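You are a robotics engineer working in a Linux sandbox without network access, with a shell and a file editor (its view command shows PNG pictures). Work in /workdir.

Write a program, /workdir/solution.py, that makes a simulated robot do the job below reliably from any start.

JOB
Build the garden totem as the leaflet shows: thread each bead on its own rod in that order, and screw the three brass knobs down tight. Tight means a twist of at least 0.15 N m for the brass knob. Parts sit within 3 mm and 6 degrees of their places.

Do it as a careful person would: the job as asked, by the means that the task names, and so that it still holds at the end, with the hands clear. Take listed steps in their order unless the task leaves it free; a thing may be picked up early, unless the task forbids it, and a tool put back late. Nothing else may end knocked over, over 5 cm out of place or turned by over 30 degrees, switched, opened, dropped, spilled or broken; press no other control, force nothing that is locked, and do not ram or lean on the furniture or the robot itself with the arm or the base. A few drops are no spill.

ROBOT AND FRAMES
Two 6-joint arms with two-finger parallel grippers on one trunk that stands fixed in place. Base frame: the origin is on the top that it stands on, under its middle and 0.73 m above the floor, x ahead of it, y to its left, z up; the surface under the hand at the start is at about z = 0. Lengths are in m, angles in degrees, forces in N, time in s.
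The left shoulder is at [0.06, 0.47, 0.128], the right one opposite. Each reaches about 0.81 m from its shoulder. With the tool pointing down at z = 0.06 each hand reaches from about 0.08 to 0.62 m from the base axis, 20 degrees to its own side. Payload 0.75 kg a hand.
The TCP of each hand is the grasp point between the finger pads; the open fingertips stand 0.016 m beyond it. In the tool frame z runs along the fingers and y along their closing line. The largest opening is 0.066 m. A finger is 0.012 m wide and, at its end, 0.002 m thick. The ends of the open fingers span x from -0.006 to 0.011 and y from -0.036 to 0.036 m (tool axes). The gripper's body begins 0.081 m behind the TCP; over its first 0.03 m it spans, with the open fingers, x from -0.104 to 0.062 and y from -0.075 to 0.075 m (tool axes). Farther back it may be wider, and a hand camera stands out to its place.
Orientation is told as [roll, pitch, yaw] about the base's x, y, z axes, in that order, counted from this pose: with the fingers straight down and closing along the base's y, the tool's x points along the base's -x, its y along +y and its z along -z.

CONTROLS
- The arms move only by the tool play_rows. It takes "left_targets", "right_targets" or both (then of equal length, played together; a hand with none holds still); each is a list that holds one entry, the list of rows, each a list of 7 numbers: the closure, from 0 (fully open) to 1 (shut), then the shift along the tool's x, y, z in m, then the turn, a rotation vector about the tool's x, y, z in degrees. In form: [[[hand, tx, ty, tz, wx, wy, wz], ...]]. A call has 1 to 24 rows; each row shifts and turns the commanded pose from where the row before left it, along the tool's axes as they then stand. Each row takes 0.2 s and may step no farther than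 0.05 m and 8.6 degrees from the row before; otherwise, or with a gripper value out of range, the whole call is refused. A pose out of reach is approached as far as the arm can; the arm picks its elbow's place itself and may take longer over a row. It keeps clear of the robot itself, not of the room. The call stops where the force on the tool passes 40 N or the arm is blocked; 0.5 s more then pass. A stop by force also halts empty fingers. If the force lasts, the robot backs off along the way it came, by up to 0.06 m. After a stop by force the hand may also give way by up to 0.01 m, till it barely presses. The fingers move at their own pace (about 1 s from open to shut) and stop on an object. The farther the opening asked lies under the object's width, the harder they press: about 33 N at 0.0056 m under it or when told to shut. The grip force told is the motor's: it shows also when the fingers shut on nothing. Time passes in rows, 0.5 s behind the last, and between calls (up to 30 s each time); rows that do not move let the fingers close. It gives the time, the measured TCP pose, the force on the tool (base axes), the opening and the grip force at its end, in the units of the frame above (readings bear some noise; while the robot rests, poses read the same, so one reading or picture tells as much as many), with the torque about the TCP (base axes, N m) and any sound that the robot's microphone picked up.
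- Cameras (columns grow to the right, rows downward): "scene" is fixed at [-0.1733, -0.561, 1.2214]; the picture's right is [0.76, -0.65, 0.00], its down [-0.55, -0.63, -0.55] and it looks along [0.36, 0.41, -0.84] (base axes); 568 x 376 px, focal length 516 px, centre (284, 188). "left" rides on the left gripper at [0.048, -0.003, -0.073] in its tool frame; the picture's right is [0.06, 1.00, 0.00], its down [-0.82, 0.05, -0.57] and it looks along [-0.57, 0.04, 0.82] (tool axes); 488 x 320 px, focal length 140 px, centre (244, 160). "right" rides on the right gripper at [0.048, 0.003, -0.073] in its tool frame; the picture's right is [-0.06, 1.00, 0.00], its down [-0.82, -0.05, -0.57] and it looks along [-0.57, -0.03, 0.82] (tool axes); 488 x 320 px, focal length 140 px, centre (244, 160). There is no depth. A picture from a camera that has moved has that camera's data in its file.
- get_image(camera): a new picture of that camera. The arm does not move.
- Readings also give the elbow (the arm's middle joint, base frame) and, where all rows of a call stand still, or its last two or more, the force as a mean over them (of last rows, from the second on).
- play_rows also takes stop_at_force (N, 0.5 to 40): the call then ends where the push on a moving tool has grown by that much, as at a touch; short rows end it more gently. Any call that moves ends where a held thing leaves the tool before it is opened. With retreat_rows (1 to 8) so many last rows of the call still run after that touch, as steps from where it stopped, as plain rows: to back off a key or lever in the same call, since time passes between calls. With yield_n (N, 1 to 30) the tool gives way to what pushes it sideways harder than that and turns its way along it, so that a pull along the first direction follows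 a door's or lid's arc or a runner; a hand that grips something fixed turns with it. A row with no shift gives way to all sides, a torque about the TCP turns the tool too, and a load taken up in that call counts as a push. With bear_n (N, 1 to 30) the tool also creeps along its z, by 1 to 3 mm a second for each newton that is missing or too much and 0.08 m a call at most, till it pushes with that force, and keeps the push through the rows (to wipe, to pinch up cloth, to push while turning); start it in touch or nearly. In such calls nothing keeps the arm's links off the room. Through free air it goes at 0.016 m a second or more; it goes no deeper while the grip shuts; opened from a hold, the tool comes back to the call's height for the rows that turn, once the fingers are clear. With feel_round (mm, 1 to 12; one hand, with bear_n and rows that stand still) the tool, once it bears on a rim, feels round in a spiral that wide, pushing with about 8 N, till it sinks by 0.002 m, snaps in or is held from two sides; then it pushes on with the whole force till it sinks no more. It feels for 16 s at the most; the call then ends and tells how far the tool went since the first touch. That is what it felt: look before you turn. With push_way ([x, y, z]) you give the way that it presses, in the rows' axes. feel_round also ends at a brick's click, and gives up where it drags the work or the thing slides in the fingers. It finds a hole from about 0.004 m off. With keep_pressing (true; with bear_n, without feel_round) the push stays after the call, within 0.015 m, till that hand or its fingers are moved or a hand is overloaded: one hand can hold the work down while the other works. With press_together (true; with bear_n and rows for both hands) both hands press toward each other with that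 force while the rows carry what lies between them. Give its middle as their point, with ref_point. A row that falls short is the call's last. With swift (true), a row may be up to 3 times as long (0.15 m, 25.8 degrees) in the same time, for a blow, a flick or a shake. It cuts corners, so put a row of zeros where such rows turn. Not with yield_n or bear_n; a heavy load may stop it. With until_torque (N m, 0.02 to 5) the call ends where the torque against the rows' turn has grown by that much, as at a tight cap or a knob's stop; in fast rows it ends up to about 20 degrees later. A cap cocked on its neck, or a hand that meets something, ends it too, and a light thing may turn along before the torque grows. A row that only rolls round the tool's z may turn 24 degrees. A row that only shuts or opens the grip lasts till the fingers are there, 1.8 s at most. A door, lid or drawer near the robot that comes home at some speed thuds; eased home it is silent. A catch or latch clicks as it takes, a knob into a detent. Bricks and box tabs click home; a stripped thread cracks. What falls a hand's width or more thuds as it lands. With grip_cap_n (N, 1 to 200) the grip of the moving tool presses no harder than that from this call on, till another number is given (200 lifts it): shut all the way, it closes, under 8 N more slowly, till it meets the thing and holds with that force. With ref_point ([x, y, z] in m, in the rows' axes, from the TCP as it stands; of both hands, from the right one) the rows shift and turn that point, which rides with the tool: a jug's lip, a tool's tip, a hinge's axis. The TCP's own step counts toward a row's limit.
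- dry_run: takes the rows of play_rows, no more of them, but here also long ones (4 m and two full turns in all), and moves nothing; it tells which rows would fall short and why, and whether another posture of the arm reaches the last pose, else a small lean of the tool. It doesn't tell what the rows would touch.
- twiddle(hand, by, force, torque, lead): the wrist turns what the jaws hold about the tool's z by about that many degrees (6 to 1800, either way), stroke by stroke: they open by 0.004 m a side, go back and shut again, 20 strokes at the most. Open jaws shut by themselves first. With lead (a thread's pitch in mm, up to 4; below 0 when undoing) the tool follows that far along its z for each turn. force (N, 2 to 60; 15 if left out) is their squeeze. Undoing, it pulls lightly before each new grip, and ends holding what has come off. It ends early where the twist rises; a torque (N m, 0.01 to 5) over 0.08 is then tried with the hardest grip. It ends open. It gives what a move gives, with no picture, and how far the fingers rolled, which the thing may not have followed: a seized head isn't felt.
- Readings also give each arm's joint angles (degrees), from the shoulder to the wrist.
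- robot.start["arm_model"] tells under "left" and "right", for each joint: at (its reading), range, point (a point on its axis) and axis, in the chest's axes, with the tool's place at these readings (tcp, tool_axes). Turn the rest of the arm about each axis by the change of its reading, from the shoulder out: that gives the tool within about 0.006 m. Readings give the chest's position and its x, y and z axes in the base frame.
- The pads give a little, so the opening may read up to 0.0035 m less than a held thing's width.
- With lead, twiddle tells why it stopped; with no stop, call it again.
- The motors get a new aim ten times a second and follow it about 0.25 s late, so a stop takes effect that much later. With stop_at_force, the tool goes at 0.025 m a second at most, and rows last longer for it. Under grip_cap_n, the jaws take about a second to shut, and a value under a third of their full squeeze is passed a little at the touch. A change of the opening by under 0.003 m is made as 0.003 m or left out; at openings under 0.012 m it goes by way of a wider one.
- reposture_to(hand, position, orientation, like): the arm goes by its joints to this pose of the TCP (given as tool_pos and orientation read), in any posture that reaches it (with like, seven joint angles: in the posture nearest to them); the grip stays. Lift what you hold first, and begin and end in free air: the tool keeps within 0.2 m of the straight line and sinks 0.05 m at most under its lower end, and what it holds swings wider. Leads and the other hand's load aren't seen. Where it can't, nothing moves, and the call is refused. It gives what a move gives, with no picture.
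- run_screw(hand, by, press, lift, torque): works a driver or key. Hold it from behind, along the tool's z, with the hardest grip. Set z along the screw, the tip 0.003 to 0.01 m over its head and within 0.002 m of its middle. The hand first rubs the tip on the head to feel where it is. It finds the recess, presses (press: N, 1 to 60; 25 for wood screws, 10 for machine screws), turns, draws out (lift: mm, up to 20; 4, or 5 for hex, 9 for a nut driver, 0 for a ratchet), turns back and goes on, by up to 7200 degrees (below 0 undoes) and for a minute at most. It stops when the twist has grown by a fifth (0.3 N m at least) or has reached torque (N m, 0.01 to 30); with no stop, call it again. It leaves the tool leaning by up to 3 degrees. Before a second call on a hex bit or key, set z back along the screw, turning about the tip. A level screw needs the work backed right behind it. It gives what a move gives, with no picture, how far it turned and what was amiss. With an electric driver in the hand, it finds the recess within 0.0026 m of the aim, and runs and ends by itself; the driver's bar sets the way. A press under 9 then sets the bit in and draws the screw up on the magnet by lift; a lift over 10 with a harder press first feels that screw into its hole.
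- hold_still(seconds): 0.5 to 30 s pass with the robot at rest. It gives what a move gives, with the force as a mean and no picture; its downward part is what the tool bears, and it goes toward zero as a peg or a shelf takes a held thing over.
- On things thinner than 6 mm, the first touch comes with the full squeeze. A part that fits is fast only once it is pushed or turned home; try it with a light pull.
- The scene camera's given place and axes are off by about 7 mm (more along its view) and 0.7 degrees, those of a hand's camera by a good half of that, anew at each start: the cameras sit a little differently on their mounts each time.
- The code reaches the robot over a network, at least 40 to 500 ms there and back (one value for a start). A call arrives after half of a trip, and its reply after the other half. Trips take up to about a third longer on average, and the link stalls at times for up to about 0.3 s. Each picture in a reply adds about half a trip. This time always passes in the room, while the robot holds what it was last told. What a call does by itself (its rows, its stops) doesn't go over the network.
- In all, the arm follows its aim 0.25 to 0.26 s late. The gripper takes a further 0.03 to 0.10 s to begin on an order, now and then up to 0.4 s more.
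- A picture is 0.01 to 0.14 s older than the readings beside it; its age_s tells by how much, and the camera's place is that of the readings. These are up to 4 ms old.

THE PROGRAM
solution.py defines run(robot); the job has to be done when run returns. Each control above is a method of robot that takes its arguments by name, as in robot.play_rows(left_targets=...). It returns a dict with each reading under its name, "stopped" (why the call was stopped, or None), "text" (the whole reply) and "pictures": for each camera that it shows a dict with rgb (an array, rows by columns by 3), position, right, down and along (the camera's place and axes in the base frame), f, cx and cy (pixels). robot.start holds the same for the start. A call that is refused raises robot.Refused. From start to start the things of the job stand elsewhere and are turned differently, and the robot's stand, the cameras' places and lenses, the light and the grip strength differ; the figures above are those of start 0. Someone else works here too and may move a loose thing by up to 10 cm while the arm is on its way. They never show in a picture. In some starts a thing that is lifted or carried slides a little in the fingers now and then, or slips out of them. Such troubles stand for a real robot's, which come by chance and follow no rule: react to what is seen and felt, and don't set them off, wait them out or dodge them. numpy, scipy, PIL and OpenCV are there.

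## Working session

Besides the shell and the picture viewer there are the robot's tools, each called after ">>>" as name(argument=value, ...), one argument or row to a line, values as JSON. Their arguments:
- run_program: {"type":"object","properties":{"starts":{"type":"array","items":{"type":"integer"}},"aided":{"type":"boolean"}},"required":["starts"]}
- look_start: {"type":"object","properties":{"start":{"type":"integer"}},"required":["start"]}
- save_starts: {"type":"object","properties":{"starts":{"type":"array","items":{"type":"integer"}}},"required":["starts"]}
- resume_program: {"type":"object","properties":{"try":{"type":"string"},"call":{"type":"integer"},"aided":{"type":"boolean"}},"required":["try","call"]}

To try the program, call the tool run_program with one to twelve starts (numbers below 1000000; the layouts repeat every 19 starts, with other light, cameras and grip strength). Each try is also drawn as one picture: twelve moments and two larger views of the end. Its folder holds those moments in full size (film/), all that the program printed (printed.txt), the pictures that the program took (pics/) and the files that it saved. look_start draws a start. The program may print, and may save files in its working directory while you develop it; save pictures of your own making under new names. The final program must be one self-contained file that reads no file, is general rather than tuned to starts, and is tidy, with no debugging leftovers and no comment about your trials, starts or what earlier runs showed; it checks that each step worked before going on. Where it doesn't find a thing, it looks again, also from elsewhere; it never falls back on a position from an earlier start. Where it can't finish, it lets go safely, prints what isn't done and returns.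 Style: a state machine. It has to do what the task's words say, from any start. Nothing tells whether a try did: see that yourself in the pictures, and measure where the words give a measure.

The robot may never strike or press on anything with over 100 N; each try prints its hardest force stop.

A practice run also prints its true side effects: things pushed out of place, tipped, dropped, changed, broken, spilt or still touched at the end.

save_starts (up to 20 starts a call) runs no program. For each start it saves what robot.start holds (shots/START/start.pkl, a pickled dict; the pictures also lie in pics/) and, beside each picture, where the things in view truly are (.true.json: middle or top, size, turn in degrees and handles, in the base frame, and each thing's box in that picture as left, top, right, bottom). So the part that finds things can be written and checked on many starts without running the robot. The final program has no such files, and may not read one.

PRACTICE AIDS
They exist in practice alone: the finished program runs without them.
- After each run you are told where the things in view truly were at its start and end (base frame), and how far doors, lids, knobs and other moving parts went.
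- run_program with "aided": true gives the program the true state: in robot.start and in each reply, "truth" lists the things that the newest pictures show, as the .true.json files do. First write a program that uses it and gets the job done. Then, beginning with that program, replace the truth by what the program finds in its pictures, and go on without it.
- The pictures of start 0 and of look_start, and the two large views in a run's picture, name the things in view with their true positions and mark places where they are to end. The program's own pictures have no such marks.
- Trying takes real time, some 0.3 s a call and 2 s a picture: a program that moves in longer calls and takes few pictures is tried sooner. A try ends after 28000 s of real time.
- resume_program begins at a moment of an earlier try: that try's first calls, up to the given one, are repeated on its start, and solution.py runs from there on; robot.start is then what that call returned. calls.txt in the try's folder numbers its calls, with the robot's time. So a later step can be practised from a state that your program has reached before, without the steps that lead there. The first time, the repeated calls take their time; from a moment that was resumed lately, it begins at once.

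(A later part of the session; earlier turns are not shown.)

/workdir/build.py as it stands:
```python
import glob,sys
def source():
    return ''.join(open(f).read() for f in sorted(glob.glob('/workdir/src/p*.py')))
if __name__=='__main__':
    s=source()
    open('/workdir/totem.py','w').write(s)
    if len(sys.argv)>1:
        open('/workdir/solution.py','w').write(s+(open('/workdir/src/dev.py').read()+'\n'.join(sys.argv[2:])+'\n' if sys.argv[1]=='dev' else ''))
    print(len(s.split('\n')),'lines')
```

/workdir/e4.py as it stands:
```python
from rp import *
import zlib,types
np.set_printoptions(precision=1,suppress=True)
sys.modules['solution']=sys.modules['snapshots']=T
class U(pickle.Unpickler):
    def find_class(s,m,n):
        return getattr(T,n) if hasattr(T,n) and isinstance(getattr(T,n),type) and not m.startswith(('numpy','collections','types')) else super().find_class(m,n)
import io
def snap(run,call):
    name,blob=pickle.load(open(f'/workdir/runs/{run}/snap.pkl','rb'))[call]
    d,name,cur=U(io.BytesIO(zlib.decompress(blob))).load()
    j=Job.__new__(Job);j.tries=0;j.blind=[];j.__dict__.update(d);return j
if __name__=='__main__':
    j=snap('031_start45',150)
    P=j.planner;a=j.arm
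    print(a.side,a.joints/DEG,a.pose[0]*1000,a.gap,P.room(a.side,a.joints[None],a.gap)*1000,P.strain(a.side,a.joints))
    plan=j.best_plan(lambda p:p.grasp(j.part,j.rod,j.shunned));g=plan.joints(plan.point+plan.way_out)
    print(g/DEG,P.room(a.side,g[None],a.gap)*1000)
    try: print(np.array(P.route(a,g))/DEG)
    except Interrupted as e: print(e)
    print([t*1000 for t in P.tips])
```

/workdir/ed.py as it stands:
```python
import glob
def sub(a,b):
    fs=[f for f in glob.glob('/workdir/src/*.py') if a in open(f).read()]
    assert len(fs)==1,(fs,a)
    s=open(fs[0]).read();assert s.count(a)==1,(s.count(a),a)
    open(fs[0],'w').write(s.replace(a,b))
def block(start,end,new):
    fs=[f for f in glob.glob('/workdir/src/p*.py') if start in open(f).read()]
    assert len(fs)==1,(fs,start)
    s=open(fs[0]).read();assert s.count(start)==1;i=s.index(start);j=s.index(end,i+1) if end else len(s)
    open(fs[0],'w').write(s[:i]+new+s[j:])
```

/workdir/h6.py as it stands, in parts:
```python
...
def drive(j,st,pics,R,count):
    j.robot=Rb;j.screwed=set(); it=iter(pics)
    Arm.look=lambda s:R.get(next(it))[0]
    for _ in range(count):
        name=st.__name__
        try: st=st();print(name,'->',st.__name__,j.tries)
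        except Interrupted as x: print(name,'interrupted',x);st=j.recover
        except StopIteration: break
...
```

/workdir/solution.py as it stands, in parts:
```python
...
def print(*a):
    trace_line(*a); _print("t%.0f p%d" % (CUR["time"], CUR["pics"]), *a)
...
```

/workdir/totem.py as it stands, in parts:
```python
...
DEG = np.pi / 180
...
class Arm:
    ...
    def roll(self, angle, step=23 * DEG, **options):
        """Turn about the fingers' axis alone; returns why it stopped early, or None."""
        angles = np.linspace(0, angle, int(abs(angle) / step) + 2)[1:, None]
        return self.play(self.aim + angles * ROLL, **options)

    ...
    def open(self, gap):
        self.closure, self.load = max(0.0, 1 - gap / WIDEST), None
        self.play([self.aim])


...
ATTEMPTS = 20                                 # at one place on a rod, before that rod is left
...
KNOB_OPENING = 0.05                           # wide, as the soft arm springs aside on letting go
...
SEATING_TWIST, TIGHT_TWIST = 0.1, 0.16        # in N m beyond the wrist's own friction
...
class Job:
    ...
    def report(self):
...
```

```bash
cd /workdir; cat src/p6_job.py | sed -n '1,70p'; echo ......; sed -n '/    def tighten/,$p' src/p6_job.py
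```

```text
# ---------------------------------------------------------------------------------------------
# The job
# ---------------------------------------------------------------------------------------------

ATTEMPTS = 20                                 # at one place on a rod, before that rod is left
SLACKS = (0.0, 0.002, 0.004)
THREADED = 0.007                              # a bead that has sunk this far is on the rod
KNOB_GRIP = np.array([0, 0, 0.009])           # a seated knob's middle in the hand that turns it
KNOB_OPENING = 0.05                           # wide, as the soft arm springs aside on letting go
STROKES = 20                                  # over twice what a knob's thread takes
SEATING_TWIST, TIGHT_TWIST = 0.1, 0.16        # in N m beyond the wrist's own friction


def spoke(count):
    """One of a run of level directions that spread evenly all round."""
    return turn(2, count * 137.5 * DEG)[:, 0]


def fit_held(view, tilt=0.0, freedom=0.0, slide=0.004):
    """Fit the held part to a view, from a tilt; freedom and slide are its play in tilt and in x."""
    load = view.load
    axis = view.tool_axes @ turn(1, tilt) @ load.axis
    part = Part(load.kind, view.from_tool(load.position), axis, [slide, 0.0005, 0.004, 0, 0, 0])
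    part.held, part.frame = True, view.tool_axes
    adjust([part], [view], (12, 6))
    part.spread[3:] = freedom / 3, freedom, freedom / 3
    adjust([part], [view], (5, 3, 2))
    return part


def fit_load(view):
    """The held part as a view shows it, placed in the tool's axes; None if it does not show.

    It keeps the tilt that it was thought to have, unless another one fits clearly better. A knob
    also keeps its x unless it has clearly slid, as its size in the picture tells that less well.
    """
    load, part = view.load, fit_held(view)
    tilts = np.arange(0, 180 if load.shape.symmetric else 360, 30) * DEG
    other = max((fit_held(view, tilt, 15 * DEG) for tilt in tilts), key=lambda p: merit(p, [view]))
    better = merit(other, [view]) > 1.2 * merit(part, [view]) + 0.003
    if better and angle_between(other.axis, part.axis) > 5 * DEG:
        part = other
    elif load.kind == KNOB and abs(part.value[0]) < 0.0025:
        part = fit_held(view, slide=0)
    axis = part.axis @ view.tool_axes
    axis = -axis if load.shape.symmetric and axis[2] > 0 else axis
    position = (part.position - view.tool_position) @ view.tool_axes
    return Part(load.kind, position, axis) if agreement(part, [view]) > SEEN / 2 else None


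class Job:
    """The state machine. Each state does one step, checks it and returns the next state."""

    def __init__(self, robot):
        self.robot = robot
        self.arms = {side: Arm(robot, side) for side in SIDES}
        self.arm = self.arms["left"]          # the arm at work; the other one is parked
        self.scene = self.rod = self.part = self.plan = None
        self.attempts, self.tight = Counter(), set()
        self.unproved = set()                 # rods whose topmost part has yet to be seen on them
        self.screwed = set()                  # rods whose knob is well on its thread
        self.shunned, self.blind = [], []     # grasps and views that failed for the present part
        self.tours = self.pulls = self.tries = self.strokes = 0
        self.rise, self.seated = 0.0, False   # how high the knob at work is, and if it has stopped
        self.idle_twists = {side: [0.03] for side in SIDES}

    def run(self):
        state = self.survey
......
    def tighten(self):
        """Twist the seated knob till the fingers creep on it, and measure the twist it bears."""
        arm, twists = self.arm, []
        for _ in range(6):
            arm.roll(5 * DEG)
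            twists.append(arm.twist)
        twist = np.mean(twists[2:]) - np.median(self.idle_twists[arm.side])
        if twist < TIGHT_TWIST:
            self.seated = twist > SEATING_TWIST / 2
            arm.open(KNOB_OPENING)
            return self.regrip
        arm.roll(10 * DEG)                    # a margin for the noise in the readings
        arm.open(KNOB_OPENING)
        self.tight.add(self.rod)
        self.unproved.remove(self.rod)
        self.shunned = []
        arm.shift(0.025 * UP)
        return self.choose

    # ---- ending -----------------------------------------------------------------------------

    def recover(self):
        """After a move has gone wrong, get clear and take stock."""
        arm, position = self.arm, self.arm.pose[0]
        if self.rod in self.unproved or not self.holds():
            arm.open(min(arm.gap + 0.009, WIDEST))
        clear = 0.09
        if self.scene and self.base.inside(position) > 0:
            clear = 0.035 + min(map(self.base.tip, RODS),
                                key=lambda tip: np.linalg.norm((tip - position)[:2]))[2]
        arm.shift(max(clear - position[2], 0.005) * UP, free=False)
        return self.choose

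    def finish(self):
        """Park the arm; a part that it still holds is set on the table below that place first."""
        arm = self.arm
        self.go(station(arm.side, *PARKED))
        if arm.load:
            down = (arm.pose[0][2] - 0.024) * UP
            arm.shift(-down, free=False)
            arm.open(WIDEST)
            arm.shift(down)
        return self.report

    def report(self):
        for rod in sorted(set(RODS) - self.tight):
            if not self.scene:
                lack = "was not found"
            elif KNOB in self.base.stacks[rod]:
                lack = "has a knob that is not known to be tight"
            else:
                lack = f"lacks all from the {self.wanted(rod)} on"
            print(f"Not done: rod {rod + 1} from the left {lack}.")


def run(robot):
    Job(robot).run()
```

```bash
cd /workdir; sed -n '69,135p;167,197p;366,482p' src/p6_job.py; grep -n "def roll" -A22 src/p*.py; grep -n "def shift" -A16 src/p*.py | head -40
```

```text
    def run(self):
        state = self.survey
        while state:
            try:
                state = state()
            except (Interrupted, self.robot.Refused) as reason:
                print(f"{state.__name__}: {reason}")
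                after = {self.recover: self.choose, self.finish: self.report}
                state = after.get(state, self.recover)

    # ---- helpers ----------------------------------------------------------------------------

    @property
    def base(self):
        return self.scene.base

    @property
    def planner(self):
        return Planner(self.scene, self.arms)

    def best_plan(self, task):
        """The plan for a task that gives up the least room."""
        plans = (task(Planner(self.scene, self.arms, slack)) for slack in SLACKS)
        return next(filter(None, plans), Plan(np.inf))

    def wanted(self, rod):
        return (*LEAFLET[rod], KNOB, KNOB)[len(self.base.stacks[rod])]

    def turn_of(self, rod):
        """Rods are served layer by layer, with the knobs last; one that keeps failing waits."""
        layer = len(self.base.stacks[rod]) + max(self.attempts[rod] - ATTEMPTS // 2, 0) / 2
        return rod not in self.unproved, self.wanted(rod) == KNOB, layer

    def go(self, joints):
        self.arm.travel(self.planner.route(self.arm, joints))

    def use(self, side):
        if side != self.arm.side:
            self.go(station(self.arm.side, *PARKED))
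            self.arm = self.arms[side]

    def look_at(self, points, near=None, **wishes):
        near = self.arm.joints if near is None else near
        self.go(self.planner.viewpoint(self.arm, np.array(points), near, **wishes))
        return self.arm.look()

    def nearest_side(self, point):
        return min(SIDES, key=lambda side: np.linalg.norm(point - SHOULDERS[side]))

    def holds(self):
        load = self.arm.load
        return load and abs(self.arm.gap - 2 * load.shape.extent(load.axis[1])) < 0.006

    def check_load(self, view):
        load = self.holds() and fit_load(view)
        if not load:
            raise Interrupted("the part is not in the hand as it should be")
        self.arm.load = load

    def plan_delivery(self):
        """Plan to put the held part on its rod, or on the board if that keeps going wrong."""
        arm, attempts = self.arm, self.attempts[self.rod]
        task = Planner.relay if attempts >= ATTEMPTS or self.tries >= 3 else Planner.delivery
        self.plan = self.best_plan(lambda planner: task(planner, arm.side, arm.load, self.rod))
        if not self.plan:
            raise Interrupted("there is no place for the part")

        return self.choose

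    def choose(self):
        """Take on the next open place of the totem."""
        if not self.scene:
            self.tours += 1
            return self.survey if self.tours < 3 else self.report
        if self.arm.load:
            self.attempts[self.rod] += 1
            return self.inspect if self.attempts[self.rod] < ATTEMPTS + 4 else self.finish
        rods = [rod for rod in RODS if rod not in self.tight and self.attempts[rod] < ATTEMPTS]
        if not rods:
            return self.finish
        margin = 0.003 if any(self.base.stacks) else 0.012
        if self.pulls < 4 and not self.planner.reaches(self.base, margin):
            return self.shift_base
        self.rod = min(rods, key=self.turn_of)
        self.attempts[self.rod] += 1
        if self.rod in self.unproved:
            return self.verify
        parts = [part for part in self.scene.loose if part.kind == self.wanted(self.rod)]
        if not parts:
            return self.search
        if len(parts) > 1:
            parts.sort(key=lambda part: self.planner.grasp(part, self.rod, self.shunned).cost)
        self.part = parts[0]
        plain = self.part.kind != KNOB and self.part.tilt < 2 * DEG and self.attempts[self.rod] == 1
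        return self.approach if plain else self.examine

    def search(self):
        """Look all over the table for the base and for the part that is wanted."""
        arm.move(load.position, clear, free=False)
        return self.verify

    def verify(self):
        """See that the rod bears the part that was put on it last."""
        knob, views = KNOB in self.base.stacks[self.rod], []
        self.use(knob and self.planner.screwing_side(self.rod) or self.arm.side)
        while len(views) < 3:
            seat = self.base.threaded(self.rod)[-1]
            points = seat.world(circle(seat.shape.radius, 0, 6))
            views.append(self.look_at([seat.position, *points], taken=views, steep=0.0))
            if not self.scene.follow_base(views[-1:]):
                continue
            part = self.scene.topmost(self.rod, views[-1], knob * TRAVEL / 2)
            rise = part and part.position[2] - self.base.threaded(self.rod)[-1].position[2]
            if part and knob:
                self.arm.open(KNOB_OPENING)
                self.go(inverse(self.arm.side, part.position + 0.025 * UP, self.screwing_axes(),
                                LEAST_BEND))
                self.strokes, self.rise, self.seated = 0, np.clip(rise, 0, TRAVEL), False
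                self.tries += 1
                return self.regrip
            if part and abs(rise) < 0.006:
                self.unproved.remove(self.rod)
                self.attempts[self.rod], self.shunned = 0, []
                return self.choose
        if not self.scene.follow_base(views):
            return self.search
        self.unplace()
        self.scene.review(views, thorough=True)
        return self.choose

    # ---- screwing ---------------------------------------------------------------------------

    def screwing_axes(self):
        return self.planner.screwing(self.arm.side, self.base.tip(self.rod)).axes

    def roll_limit(self):
        return min(150 * DEG, WRIST_RANGE - 4 * DEG - self.arm.reading[4])

    def catch_thread(self):
        """Turn the knob on to the thread, and try it with a light pull before letting it go."""
        arm = self.arm
        stroke = self.roll_limit() - arm.reading[5]
        arm.stir_and_turn(stroke)
        before, sunk = arm.pose[0], (self.base.tip(self.rod) - arm.point(arm.load.mouth))[2]
        arm.shift(0.012 * UP, step=0.003, free=False)
        lift = arm.pose[0][2] - before[2]
        if self.holds() and (lift > 0.003 or sunk > 0.008):
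            view = arm.look()
            if lift > 0.01 or not self.scene.on_thread(fit_held(view, slide=0), self.rod, view):
                arm.roll(min(-stroke, -self.roll_limit() - arm.reading[5]))
                raise Interrupted("the knob has not caught the thread")
            arm.shift(before - arm.pose[0], step=0.003, free=False)
        self.place(KNOB)
        self.strokes, self.rise, self.seated = 0, TRAVEL - PITCH * stroke / (2 * np.pi), False
        self.tries = 0
        arm.open(KNOB_OPENING)
        return self.regrip

    def screw(self):
        """Turn the knob by one stroke of the wrist, or till it meets its seat."""
        arm, start = self.arm, self.arm.reading[5]
        stopped = arm.roll(self.roll_limit() - start, 13 * DEG, until_torque=SEATING_TWIST)
        self.idle_twists[arm.side] += [] if stopped else [arm.twist]
        self.rise = max(self.rise - PITCH * (arm.reading[5] - start) / (2 * np.pi), 0.0)
        self.seated = stopped and self.rise < TRAVEL / 2
        self.screwed.add(self.rod)
        arm.open(KNOB_OPENING)
        return self.regrip

    def grip_knob(self):
        """Close the hand on the knob, at the height that suits it once it is seated."""
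        arm, seat, axes = self.arm, self.base.threaded(self.rod)[-1].position, self.arm.pose[1]
        axes = swing(axes[:, 2], self.screwing_axes()[:, 2]) @ axes
        for _ in range(3):
            miss = seat - arm.point(KNOB_GRIP)
            if np.linalg.norm(miss) < 0.0028:
                break
            if miss[2] > -0.005:
                arm.shift((0.008 + miss[2]) * UP, step=0.003)
            arm.move(KNOB_GRIP, seat, axes, step=0.003)
        arm.centre(KNOB_GRIP, seat, 0.0007)
        arm.grip(HARDEST)

    def regrip(self):
        """Turn the open hand back, see where the knob has got to, and take it again."""
        arm = self.arm
        self.strokes += 1
        if self.strokes > STROKES:
            self.attempts[self.rod] += ATTEMPTS // 4
            raise Interrupted("the knob does not get tight")
        start = -self.roll_limit() + (self.strokes % 4 * 55 * DEG if self.seated else 0)
        arm.roll(start - arm.reading[5])
        if self.tries >= 2 and self.rod not in self.screwed:
            return self.retake
        knob = self.scene.topmost(self.rod, arm.look(), self.rise, 0.0002)
        if not knob:
            raise Interrupted("the knob does not show on its rod")
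        astray = (knob.position - self.base.tip(self.rod)) * [1, 1, 0]
        self.base.position = self.base.position + astray
        self.grip_knob()
        if abs(arm.gap + 0.001 - 2 * knob.shape.radius) > 0.0015:
            raise Interrupted("the knob is not in the hand as it should be")
        return self.tighten if self.seated else self.screw

    def retake(self):
        """Take hold of a knob that may only lean on its rod's tip, to start it anew."""
        self.grip_knob()
        self.arm.load = Part(KNOB, KNOB_GRIP - self.rise * UP, -UP)
        if not self.holds():
            raise Interrupted("the knob is not in the hand as it should be")
        self.unplace()
        return self.catch_thread

    def tighten(self):
        """Twist the seated knob till the fingers creep on it, and measure the twist it bears."""
src/p4_arm.py:181:    def roll(self, angle, step=23 * DEG, **options):
src/p4_arm.py-182-        """Turn about the fingers' axis alone; returns why it stopped early, or None."""
src/p4_arm.py-183-        angles = np.linspace(0, angle, int(abs(angle) / step) + 2)[1:, None]
src/p4_arm.py-184-        return self.play(self.aim + angles * ROLL, **options)
src/p4_arm.py-185-
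src/p4_arm.py-186-    def feel_down(self):
src/p4_arm.py-187-        """Press the held part down lightly, and move it round till its hole sinks on to a rod."""
src/p4_arm.py-188-        self.grip(HARDEST)
src/p4_arm.py-189-        self.play([self.aim] * 4, bear_n=5, feel_round=4, push_way=(-UP @ self.pose[1]).tolist())
src/p4_arm.py-190-        self.aim, self.aim_known = self.reading, False
src/p4_arm.py-191-
src/p4_arm.py-192-    def stir_and_turn(self, angle):
src/p4_arm.py-193-        """Press the held part lightly on a rod, stir it till its hole has the tip, and turn it."""
src/p4_arm.py-194-        radii = 0.005 * np.r_[np.linspace(0.25, 1, 38), np.linspace(0.9, 0, 10)]
src/p4_arm.py-195-        spiral = radii[:, None] * np.tile(circle(1, 0, 8)[:, :2], (6, 1))
src/p4_arm.py-196-        self.play(self.aim + spiral @ self.wrist_turns(self.load.mouth), bear_n=3.5)
src/p4_arm.py-197-        self.roll(angle, 13 * DEG, bear_n=3.5)
src/p4_arm.py-198-        self.renew_aim()
src/p4_arm.py-199-
src/p4_arm.py-200-    def grip(self, force):
src/p4_arm.py-201-        self.closure = 1.0
src/p4_arm.py-202-        self.play([self.aim] * 2, grip_cap_n=force)
src/p4_arm.py-203-
--
src/p6_job.py:403:    def roll_limit(self):
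src/p6_job.py-404-        return min(150 * DEG, WRIST_RANGE - 4 * DEG - self.arm.reading[4])
src/p6_job.py-405-
src/p6_job.py-406-    def catch_thread(self):
src/p6_job.py-407-        """Turn the knob on to the thread, and try it with a light pull before letting it go."""
src/p6_job.py-408-        arm = self.arm
src/p6_job.py-409-        stroke = self.roll_limit() - arm.reading[5]
src/p6_job.py-410-        arm.stir_and_turn(stroke)
src/p6_job.py-411-        before, sunk = arm.pose[0], (self.base.tip(self.rod) - arm.point(arm.load.mouth))[2]
src/p6_job.py-412-        arm.shift(0.012 * UP, step=0.003, free=False)
src/p6_job.py-413-        lift = arm.pose[0][2] - before[2]
src/p6_job.py-414-        if self.holds() and (lift > 0.003 or sunk > 0.008):
src/p6_job.py-415-            view = arm.look()
src/p6_job.py-416-            if lift > 0.01 or not self.scene.on_thread(fit_held(view, slide=0), self.rod, view):
src/p6_job.py-417-                arm.roll(min(-stroke, -self.roll_limit() - arm.reading[5]))
src/p6_job.py-418-                raise Interrupted("the knob has not caught the thread")
src/p6_job.py-419-            arm.shift(before - arm.pose[0], step=0.003, free=False)
src/p6_job.py-420-        self.place(KNOB)
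src/p6_job.py-421-        self.strokes, self.rise, self.seated = 0, TRAVEL - PITCH * stroke / (2 * np.pi), False
src/p6_job.py-422-        self.tries = 0
src/p6_job.py-423-        arm.open(KNOB_OPENING)
src/p6_job.py-424-        return self.regrip
src/p6_job.py-425-
src/p2_vision.py:43:    def shift(self, step):
src/p2_vision.py-44-        self.value = self.value + step
src/p2_vision.py-45-
src/p2_vision.py-46-
src/p2_vision.py-47-class Calibration:
src/p2_vision.py-48-    """How one arm's joints and its camera differ from what the readings say."""
src/p2_vision.py-49-
src/p2_vision.py-50-    def __init__(self, side, picture, position, axes):
src/p2_vision.py-51-        self.side = side
src/p2_vision.py-52-        self.camera_position = (picture["position"] - position) @ axes
src/p2_vision.py-53-        self.camera_axes = axes.T @ picture_axes(picture)
src/p2_vision.py-54-        self.joints = Unknown(np.array([0.9, 0.6, 0.7, 2.3, 1.5, 2.3]) * DEG)
src/p2_vision.py-55-        self.mount = Unknown([0.004] * 3 + [0.4 * DEG] * 3)
src/p2_vision.py-56-        self.wood = np.log([150.0, 129.0, 104.0])
src/p2_vision.py-57-
src/p2_vision.py-58-
src/p2_vision.py-59-def picture_axes(picture):
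--
src/p2_vision.py:165:    def shift(self, step):
src/p2_vision.py-166-        super().shift(step)
src/p2_vision.py-167-        self.position = self.position + self.frame @ step[:3]
src/p2_vision.py-168-        self.axes = rotation(self.frame @ step[3:]) @ self.axes
src/p2_vision.py-169-
src/p2_vision.py-170-    def world(self, points):
src/p2_vision.py-171-        return self.position + points @ self.axes.T
src/p2_vision.py-172-
src/p2_vision.py-173-    def local(self, points):
src/p2_vision.py-174-        return (points - self.position) @ self.axes
src/p2_vision.py-175-
src/p2_vision.py-176-
src/p2_vision.py-177-class Part(Body):
src/p2_vision.py-178-    """A bead or a knob."""
src/p2_vision.py-179-
src/p2_vision.py-180-    def __init__(self, kind, position, axis=UP, spread=np.zeros(6)):
src/p2_vision.py-181-        super().__init__(position, swing(UP, axis), spread)
--
src/p4_arm.py:164:    def shift(self, way, **options):
src/p4_arm.py-165-        self.move(np.zeros(3), self.pose[0] + way, **options)
src/p4_arm.py-166-
src/p4_arm.py-167-    def wrist_turns(self, offset):
```

```bash
cd /workdir; cat > e_last.py <<'EOF'
from ed import *
sub('''SEATING_TWIST, TIGHT_TWIST = 0.1, 0.16        # in N m beyond the wrist's own friction
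''', '''SEATING_TWIST, TIGHT_TWIST = 0.1, 0.16        # in N m beyond the wrist's own friction
SQUARE_GAP = 0.0235                           # under this gap a knob is rolling off the pads
SWEEPS = 12                                   # of the hardest twist, before a knob is left as it is
''')
sub('''        self.attempts, self.tight = Counter(), set()
''', '''        self.attempts, self.sweeps, self.tight = Counter(), Counter(), set()
''')
sub('''    def tighten(self):
        """Twist the seated knob till the fingers creep on it, and measure the twist it bears."""
        arm, twists = self.arm, []
        for _ in range(6):
            arm.roll(5 * DEG)
            twists.append(arm.twist)
        twist = np.mean(twists[2:]) - np.median(self.idle_twists[arm.side])
        if twist < TIGHT_TWIST:
            self.seated = twist > SEATING_TWIST / 2
            arm.open(KNOB_OPENING)
            return self.regrip
        arm.roll(10 * DEG)                    # a margin for the noise in the readings
        arm.open(KNOB_OPENING)
        self.tight.add(self.rod)
        self.unproved.remove(self.rod)
''', '''    def twist_on(self, steps):
        """Twist the knob in small steps while the pads hold it squarely; the twist after each."""
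        arm, twists = self.arm, []
        while len(twists) < steps and arm.gap >= SQUARE_GAP:
            arm.roll(5 * DEG)
            twists.append(arm.twist - np.median(self.idle_twists[arm.side]))
        return twists

    def tighten(self):
        """Twist the seated knob till the fingers creep on it, and measure the twist it bears."""
        arm, twists = self.arm, self.twist_on(6)[2:]
        if len(twists) >= 3:
            self.seated = np.mean(twists) > SEATING_TWIST / 2
            if np.mean(twists) >= TIGHT_TWIST:
                self.twist_on(2)              # a margin for the noise in the readings
                self.tight.add(self.rod)
        arm.open(KNOB_OPENING)
        self.sweeps[self.rod] += bool(self.seated)
        if self.rod not in self.tight and self.sweeps[self.rod] < SWEEPS:
            return self.regrip
        self.attempts[self.rod] = ATTEMPTS
        self.unproved.remove(self.rod)
''')
EOF
python e_last.py; python build.py; awk 'length>100' totem.py; grep -n "def drive" -A25 h6.py | head -50; grep -n "def gap" -A4 src/p4_arm.py; grep -n "self.gap" src/p4_arm.py; nproc
```

```text
2135 lines
12:def drive(j,st,pics,R,count):
13-    j.robot=Rb;j.screwed=set(); it=iter(pics)
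14-    Arm.look=lambda s:R.get(next(it))[0]
15-    for _ in range(count):
16-        name=st.__name__
17-        try: st=st();print(name,'->',st.__name__,j.tries)
18-        except Interrupted as x: print(name,'interrupted',x);st=j.recover
19-        except StopIteration: break
20-R=Run('052_start83');j=snap('052_start83',723);drive(j,j.thread,[163],R,4)
21-print();j=snap('052_start83',741);j.tries=0;drive(j,j.verify,[165,166,167,168,169,163,163],R,9)
22-print();R=Run('052_start87');j=snap('052_start87',266);drive(j,j.thread,[],R,2)
23-print();R=Run('052_start85');j=snap('052_start85',1402);j.arm.twist=0.3;drive(j,j.tighten,[],R,1)
76:        self.gap = reply[f"{self.side}_finger_gap"]
93:        return View(self.calibration, self.picture, self.gap, self.load)
2
```

```bash
cd /workdir; ls -d */054* 054* 2>/dev/null | head; for d in $(ls -d */054* 2>/dev/null); do for f in $(find $d -name calls.txt); do echo $f $(tail -n1 $f | cut -c1-60) $(stat -c %y $f | cut -c12-19) $(ls $(dirname $f)/pics | wc -l); done; done
```

```text
runs/054_start88
runs/054_start89
runs/054_start90
runs/054_start91
runs/054_start92
runs/054_start93
runs/054_start94
runs/054_start95
runs/054_start88/calls.txt 852 2062.5 s play_rows 00:00:00 316
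runs/054_start89/calls.txt 1040 1948.1 s play_rows 00:00:00 346
runs/054_start90/calls.txt 981 2049.9 s play_rows 00:00:00 374
runs/054_start91/calls.txt 1066 2303.8 s play_rows 00:00:00 376
runs/054_start92/calls.txt 1887 3943.7 s play_rows 00:00:00 790
runs/054_start93/calls.txt 869 1969.3 s play_rows 00:00:00 360
runs/054_start94/calls.txt 856 1907.0 s play_rows 00:00:00 334
runs/054_start95/calls.txt 927 1985.2 s play_rows 00:00:00 344
```

```bash
cd /workdir; sed -i 's/j.robot=Rb;j.screwed=set();/j.robot=Rb;j.screwed=set();import collections;j.sweeps=collections.Counter();/' h6.py; cat >> h6.py <<'EOF'
print(j.tight, j.sweeps, j.arm.gap)
for tw,gap in ((0.3,0.024),(0.17,0.024),(0.04,0.024),(0.3,0.023)):
    j=snap('052_start85',1402);j.arm.twist=tw;j.arm.gap=gap;j.seated=True;drive(j,j.tighten,[],R,1);print(tw,gap,j.tight,j.sweeps,j.seated)
j=snap('052_start85',1402);j.arm.twist=0.17;j.arm.gap=0.024;j.seated=True;drive(j,j.tighten,[],R,1);j.sweeps[j.rod]=11;j.arm.gap=0.024;print(j.tighten().__name__,j.tight,j.attempts,j.unproved);j.report()
EOF
timeout 60 python h6.py 2>&1 | tail -22; python build.py x; python -m pyflakes solution.py 2>&1 | head; cmp solution.py totem.py && echo same; grep -n "open(\"\|open('\|pickle\|truth\|imwrite\|\.save" solution.py; grep -c print solution.py
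```

```text
retake -> catch_thread 2
   bear 48 max shift 3.5 turn 1.0 mouth span [9.4 9.2 0.2]
   bear 24 max shift 0.0 turn 12.5 mouth span [0.1 0.1 0. ]
catch_thread interrupted the knob has not caught the thread
recover -> choose 2

thread -> release 1
release -> verify 1

tighten -> choose 1
{0, 1, 2} Counter({1: 1}) 0.0242
tighten -> choose 1
0.3 0.024 {0, 1, 2} Counter({1: 1}) True
tighten -> regrip 1
0.17 0.024 {0, 2} Counter({1: 1}) True
tighten -> regrip 1
0.04 0.024 {0, 2} Counter({1: 0}) False
tighten -> regrip 1
0.3 0.023 {0, 2} Counter({1: 1}) True
tighten -> regrip 1
choose {0, 2} Counter({1: 20, 0: 5, 2: 3}) set()
Not done: rod 2 from the left has a knob that is not known to be tight.
2135 lines
python3.13: No module named pyflakes
same
2
```

>>> run_program(
  starts=[96,97],
)

```text
start 96: the program ran to its end; ended at 2205 s after 1228 calls; force stops 0; side effects: none; picture: runs/055_start96/film.png
truly, at the start (base frame, m): totem base middle [0.28, 0.02, 0.1], turned -177.0 degrees; disc bead middle [0.35, 0.349, 0.021], turned 90.0 degrees; round bead middle [0.193, -0.301, 0.014], turned 153.0 degrees; tapered bead middle [0.282, -0.254, 0.024], turned -164.0 degrees; disc bead middle [0.473, 0.241, 0.021], turned 32.0 degrees; barrel bead middle [0.26, 0.185, 0.025], turned 90.0 degrees; barrel bead middle [0.245, 0.25, 0.025], turned 136.0 degrees; disc bead middle [0.442, -0.114, 0.021], turned 94.0 degrees; round bead middle [0.277, -0.144, 0.026], turned 175.0 degrees; tapered bead middle [0.26, 0.349, 0.024], turned 90.0 degrees; disc bead middle [0.461, -0.285, 0.021], turned 54.0 degrees; round bead middle [0.294, -0.079, 0.026], turned 115.0 degrees; round bead middle [0.306, 0.264, 0.026], turned -157.0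 degrees; disc bead middle [0.431, 0.402, 0.018], turned 46.0 degrees; tapered bead middle [0.354, -0.386, 0.013], turned -167.0 degrees; barrel bead middle [0.35, -0.319, 0.025], turned 90.0 degrees
truly, at the end (base frame, m): totem base middle [0.284, 0.023, 0.1], turned -175.0 degrees; disc bead middle [0.364, 0.029, 0.05], turned 71.0 degrees; round bead middle [0.364, 0.029, 0.073], turned 81.0 degrees; tapered bead middle [0.364, 0.028, 0.098], turned -148.0 degrees; disc bead middle [0.364, 0.028, 0.118], turned -52.0 degrees; barrel bead middle [0.363, 0.028, 0.14], turned 56.0 degrees; disc bead middle [0.283, 0.022, 0.075], turned 91.0 degrees; round bead middle [0.283, 0.023, 0.098], turned -178.0 degrees; tapered bead middle [0.283, 0.023, 0.123], turned 56.0 degrees; disc bead middle [0.283, 0.023, 0.143], turned 96.0 degrees; round bead middle [0.283, 0.022, 0.166], turned 113.0 degrees; disc bead middle [0.204, 0.016, 0.076], turned 95.0 degrees; tapered bead middle [0.205, 0.016, 0.096], turned 56.0 degrees; barrel bead middle [0.204, 0.016, 0.121], turned -174.0 degrees; tapered bead middle [0.204, 0.016, 0.145], turned -108.0 degrees; brass knob middle [0.203, 0.016, 0.167], turned 74.0 degrees
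regrip: the knob does not get tight
put_down: stopped in row 15 (left hand): the held thing left the tool; the commanded pose is now the measured one
Not done: rod 1 from the left has a knob that is not known to be tight.
Not done: rod 2 from the left has a knob that is not known to be tight.

start 97: the program ran to its end; ended at 2143 s after 956 calls; force stops 0; side effects: none; picture: runs/055_start97/film.png
truly, at the start (base frame, m): totem base middle [0.276, -0.006, 0.1], turned -156.0 degrees; disc bead middle [0.338, 0.336, 0.021], turned 112.0 degrees; round bead middle [0.223, -0.418, 0.014], turned 9.0 degrees; tapered bead middle [0.168, -0.246, 0.012], turned -148.0 degrees; disc bead middle [0.465, 0.307, 0.021], turned 108.0 degrees; barrel bead middle [0.218, 0.147, 0.025], turned 54.0 degrees; barrel bead middle [0.227, 0.249, 0.025], turned -69.0 degrees; disc bead middle [0.47, -0.121, 0.021], turned 65.0 degrees; round bead middle [0.345, -0.267, 0.026], turned -125.0 degrees; tapered bead middle [0.237, 0.371, 0.024], turned 153.0 degrees; disc bead middle [0.346, -0.336, 0.021], turned -178.0 degrees; round bead middle [0.412, -0.33, 0.026], turned -131.0 degrees; round bead middle [0.35, 0.267, 0.026], turned 90.0 degrees; disc bead middle [0.344, 0.176, 0.021], turned -93.0 degrees; tapered bead middle [0.35, -0.155, 0.024], turned 90.0 degrees; barrel bead middle [0.269, -0.206, 0.025], turned 43.0 degrees
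truly, at the end (base frame, m): totem base middle [0.276, -0.01, 0.1], turned -155.0 degrees; disc bead middle [0.349, 0.023, 0.051], turned 143.0 degrees; round bead middle [0.349, 0.023, 0.073], turned -99.0 degrees; tapered bead middle [0.349, 0.023, 0.098], turned 6.0 degrees; disc bead middle [0.348, 0.023, 0.118], turned 102.0 degrees; barrel bead middle [0.348, 0.023, 0.14], turned 66.0 degrees; barrel bead middle [0.277, -0.01, 0.054], turned -78.0 degrees; disc bead middle [0.276, -0.011, 0.075], turned 53.0 degrees; round bead middle [0.277, -0.011, 0.098], turned -60.0 degrees; tapered bead middle [0.276, -0.01, 0.123], turned -166.0 degrees; disc bead middle [0.276, -0.011, 0.143], turned -101.0 degrees; round bead middle [0.275, -0.011, 0.166], turned -88.0 degrees; round bead middle [0.204, -0.043, 0.054], turned 30.0 degrees; disc bead middle [0.203, -0.043, 0.076], turned -154.0 degrees; tapered bead middle [0.203, -0.043, 0.096], turned 121.0 degrees; barrel bead middle [0.203, -0.043, 0.121], turned 86.0 degrees
aim: stopped in row 12 (right hand): the held thing left the tool; the commanded pose is now the measured one
aim: stopped in row 8 (left hand): the held thing left the tool; the commanded pose is now the measured one
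grasp: stopped in row 7 (right hand): the held thing left the tool; the commanded pose is now the measured one
```

```bash
cd /workdir; ls runs/055_start96 runs/055_start97; cat runs/055_start96/printed.txt; echo; cat runs/055_start97/printed.txt; tail -n 3 runs/055_start9[67]/calls.txt
```

```text
runs/055_start96:
calls.txt
film
film.png
pics
printed.txt
solution.py

runs/055_start97:
calls.txt
film
film.png
pics
printed.txt
solution.py
regrip: the knob does not get tight
put_down: stopped in row 15 (left hand): the held thing left the tool; the commanded pose is now the measured one
Not done: rod 1 from the left has a knob that is not known to be tight.
Not done: rod 2 from the left has a knob that is not known to be tight.

aim: stopped in row 12 (right hand): the held thing left the tool; the commanded pose is now the measured one
aim: stopped in row 8 (left hand): the held thing left the tool; the commanded pose is now the measured one
grasp: stopped in row 7 (right hand): the held thing left the tool; the commanded pose is now the measured one
==> runs/055_start96/calls.txt <==
1226 2198.9 s play_rows
1227 2204.4 s play_rows
1228 2205.2 s play_rows

==> runs/055_start97/calls.txt <==
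954 2133.9 s play_rows
955 2139.6 s play_rows
956 2143.3 s play_rows
```

View /workdir/runs/055_start96/film.png

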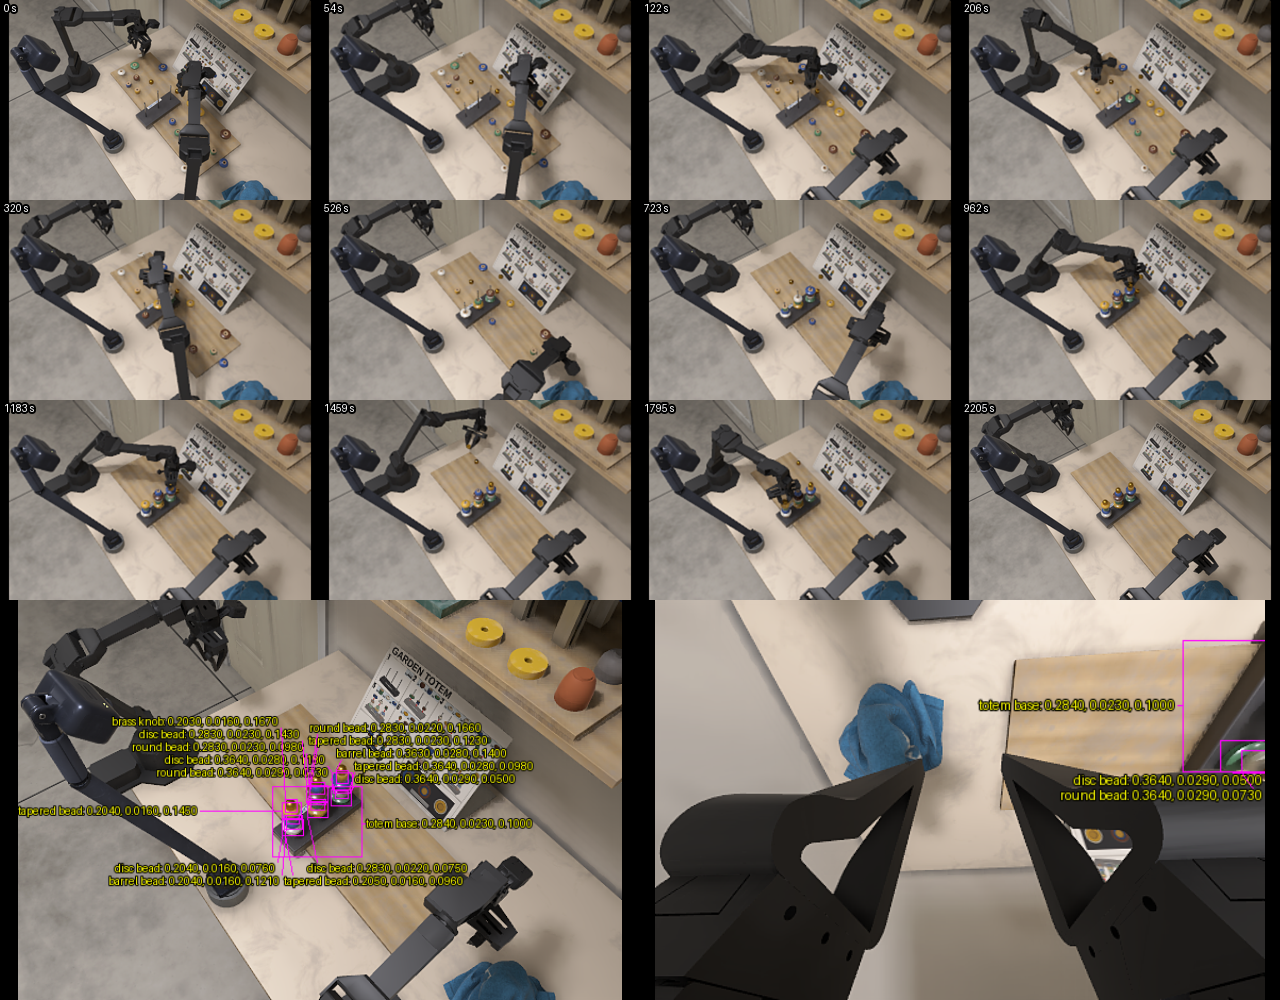

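View /workdir/runs/055_start97/film.png

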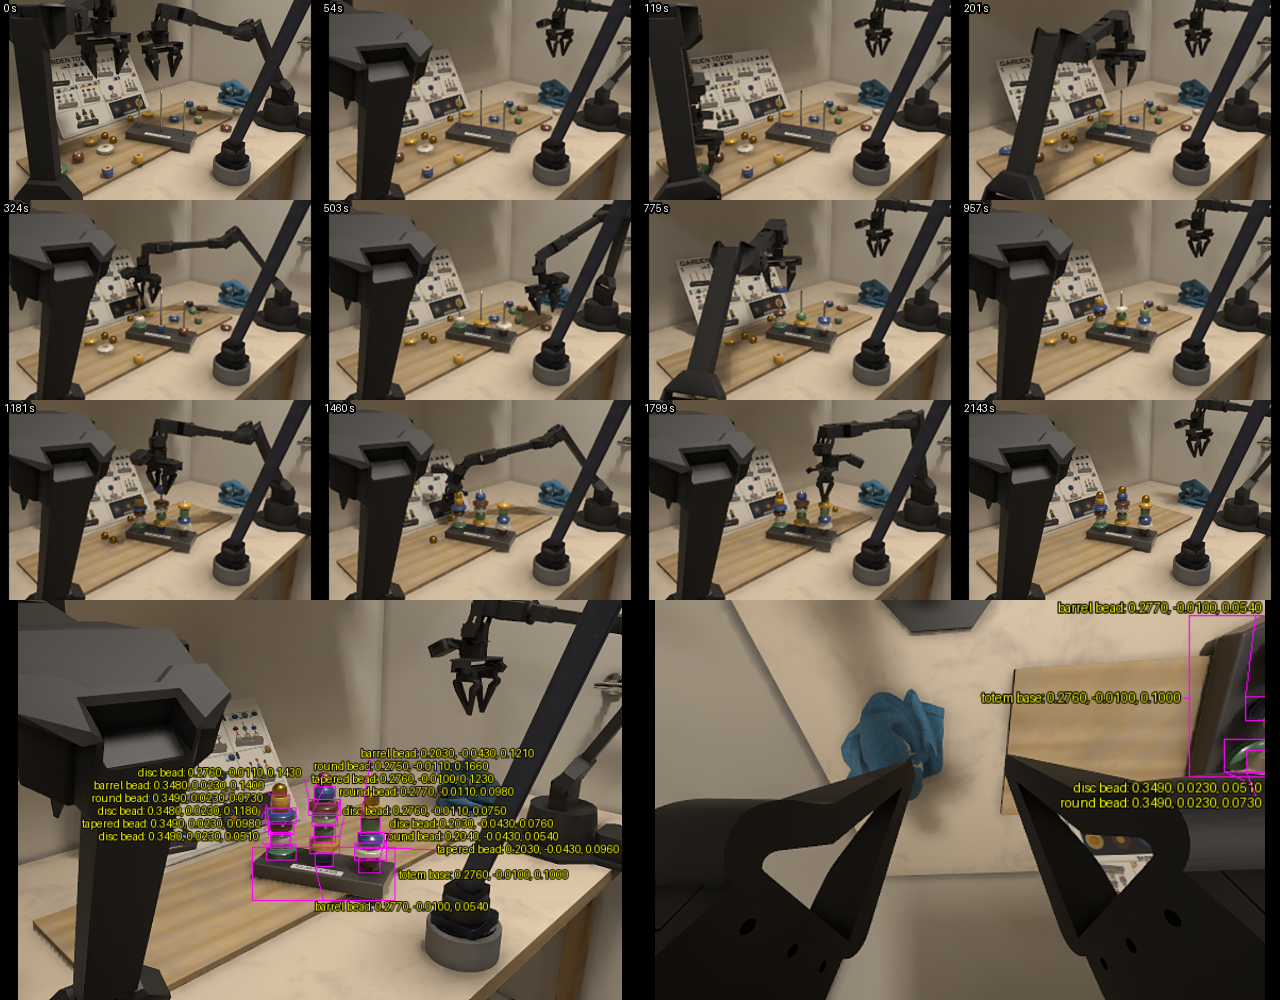

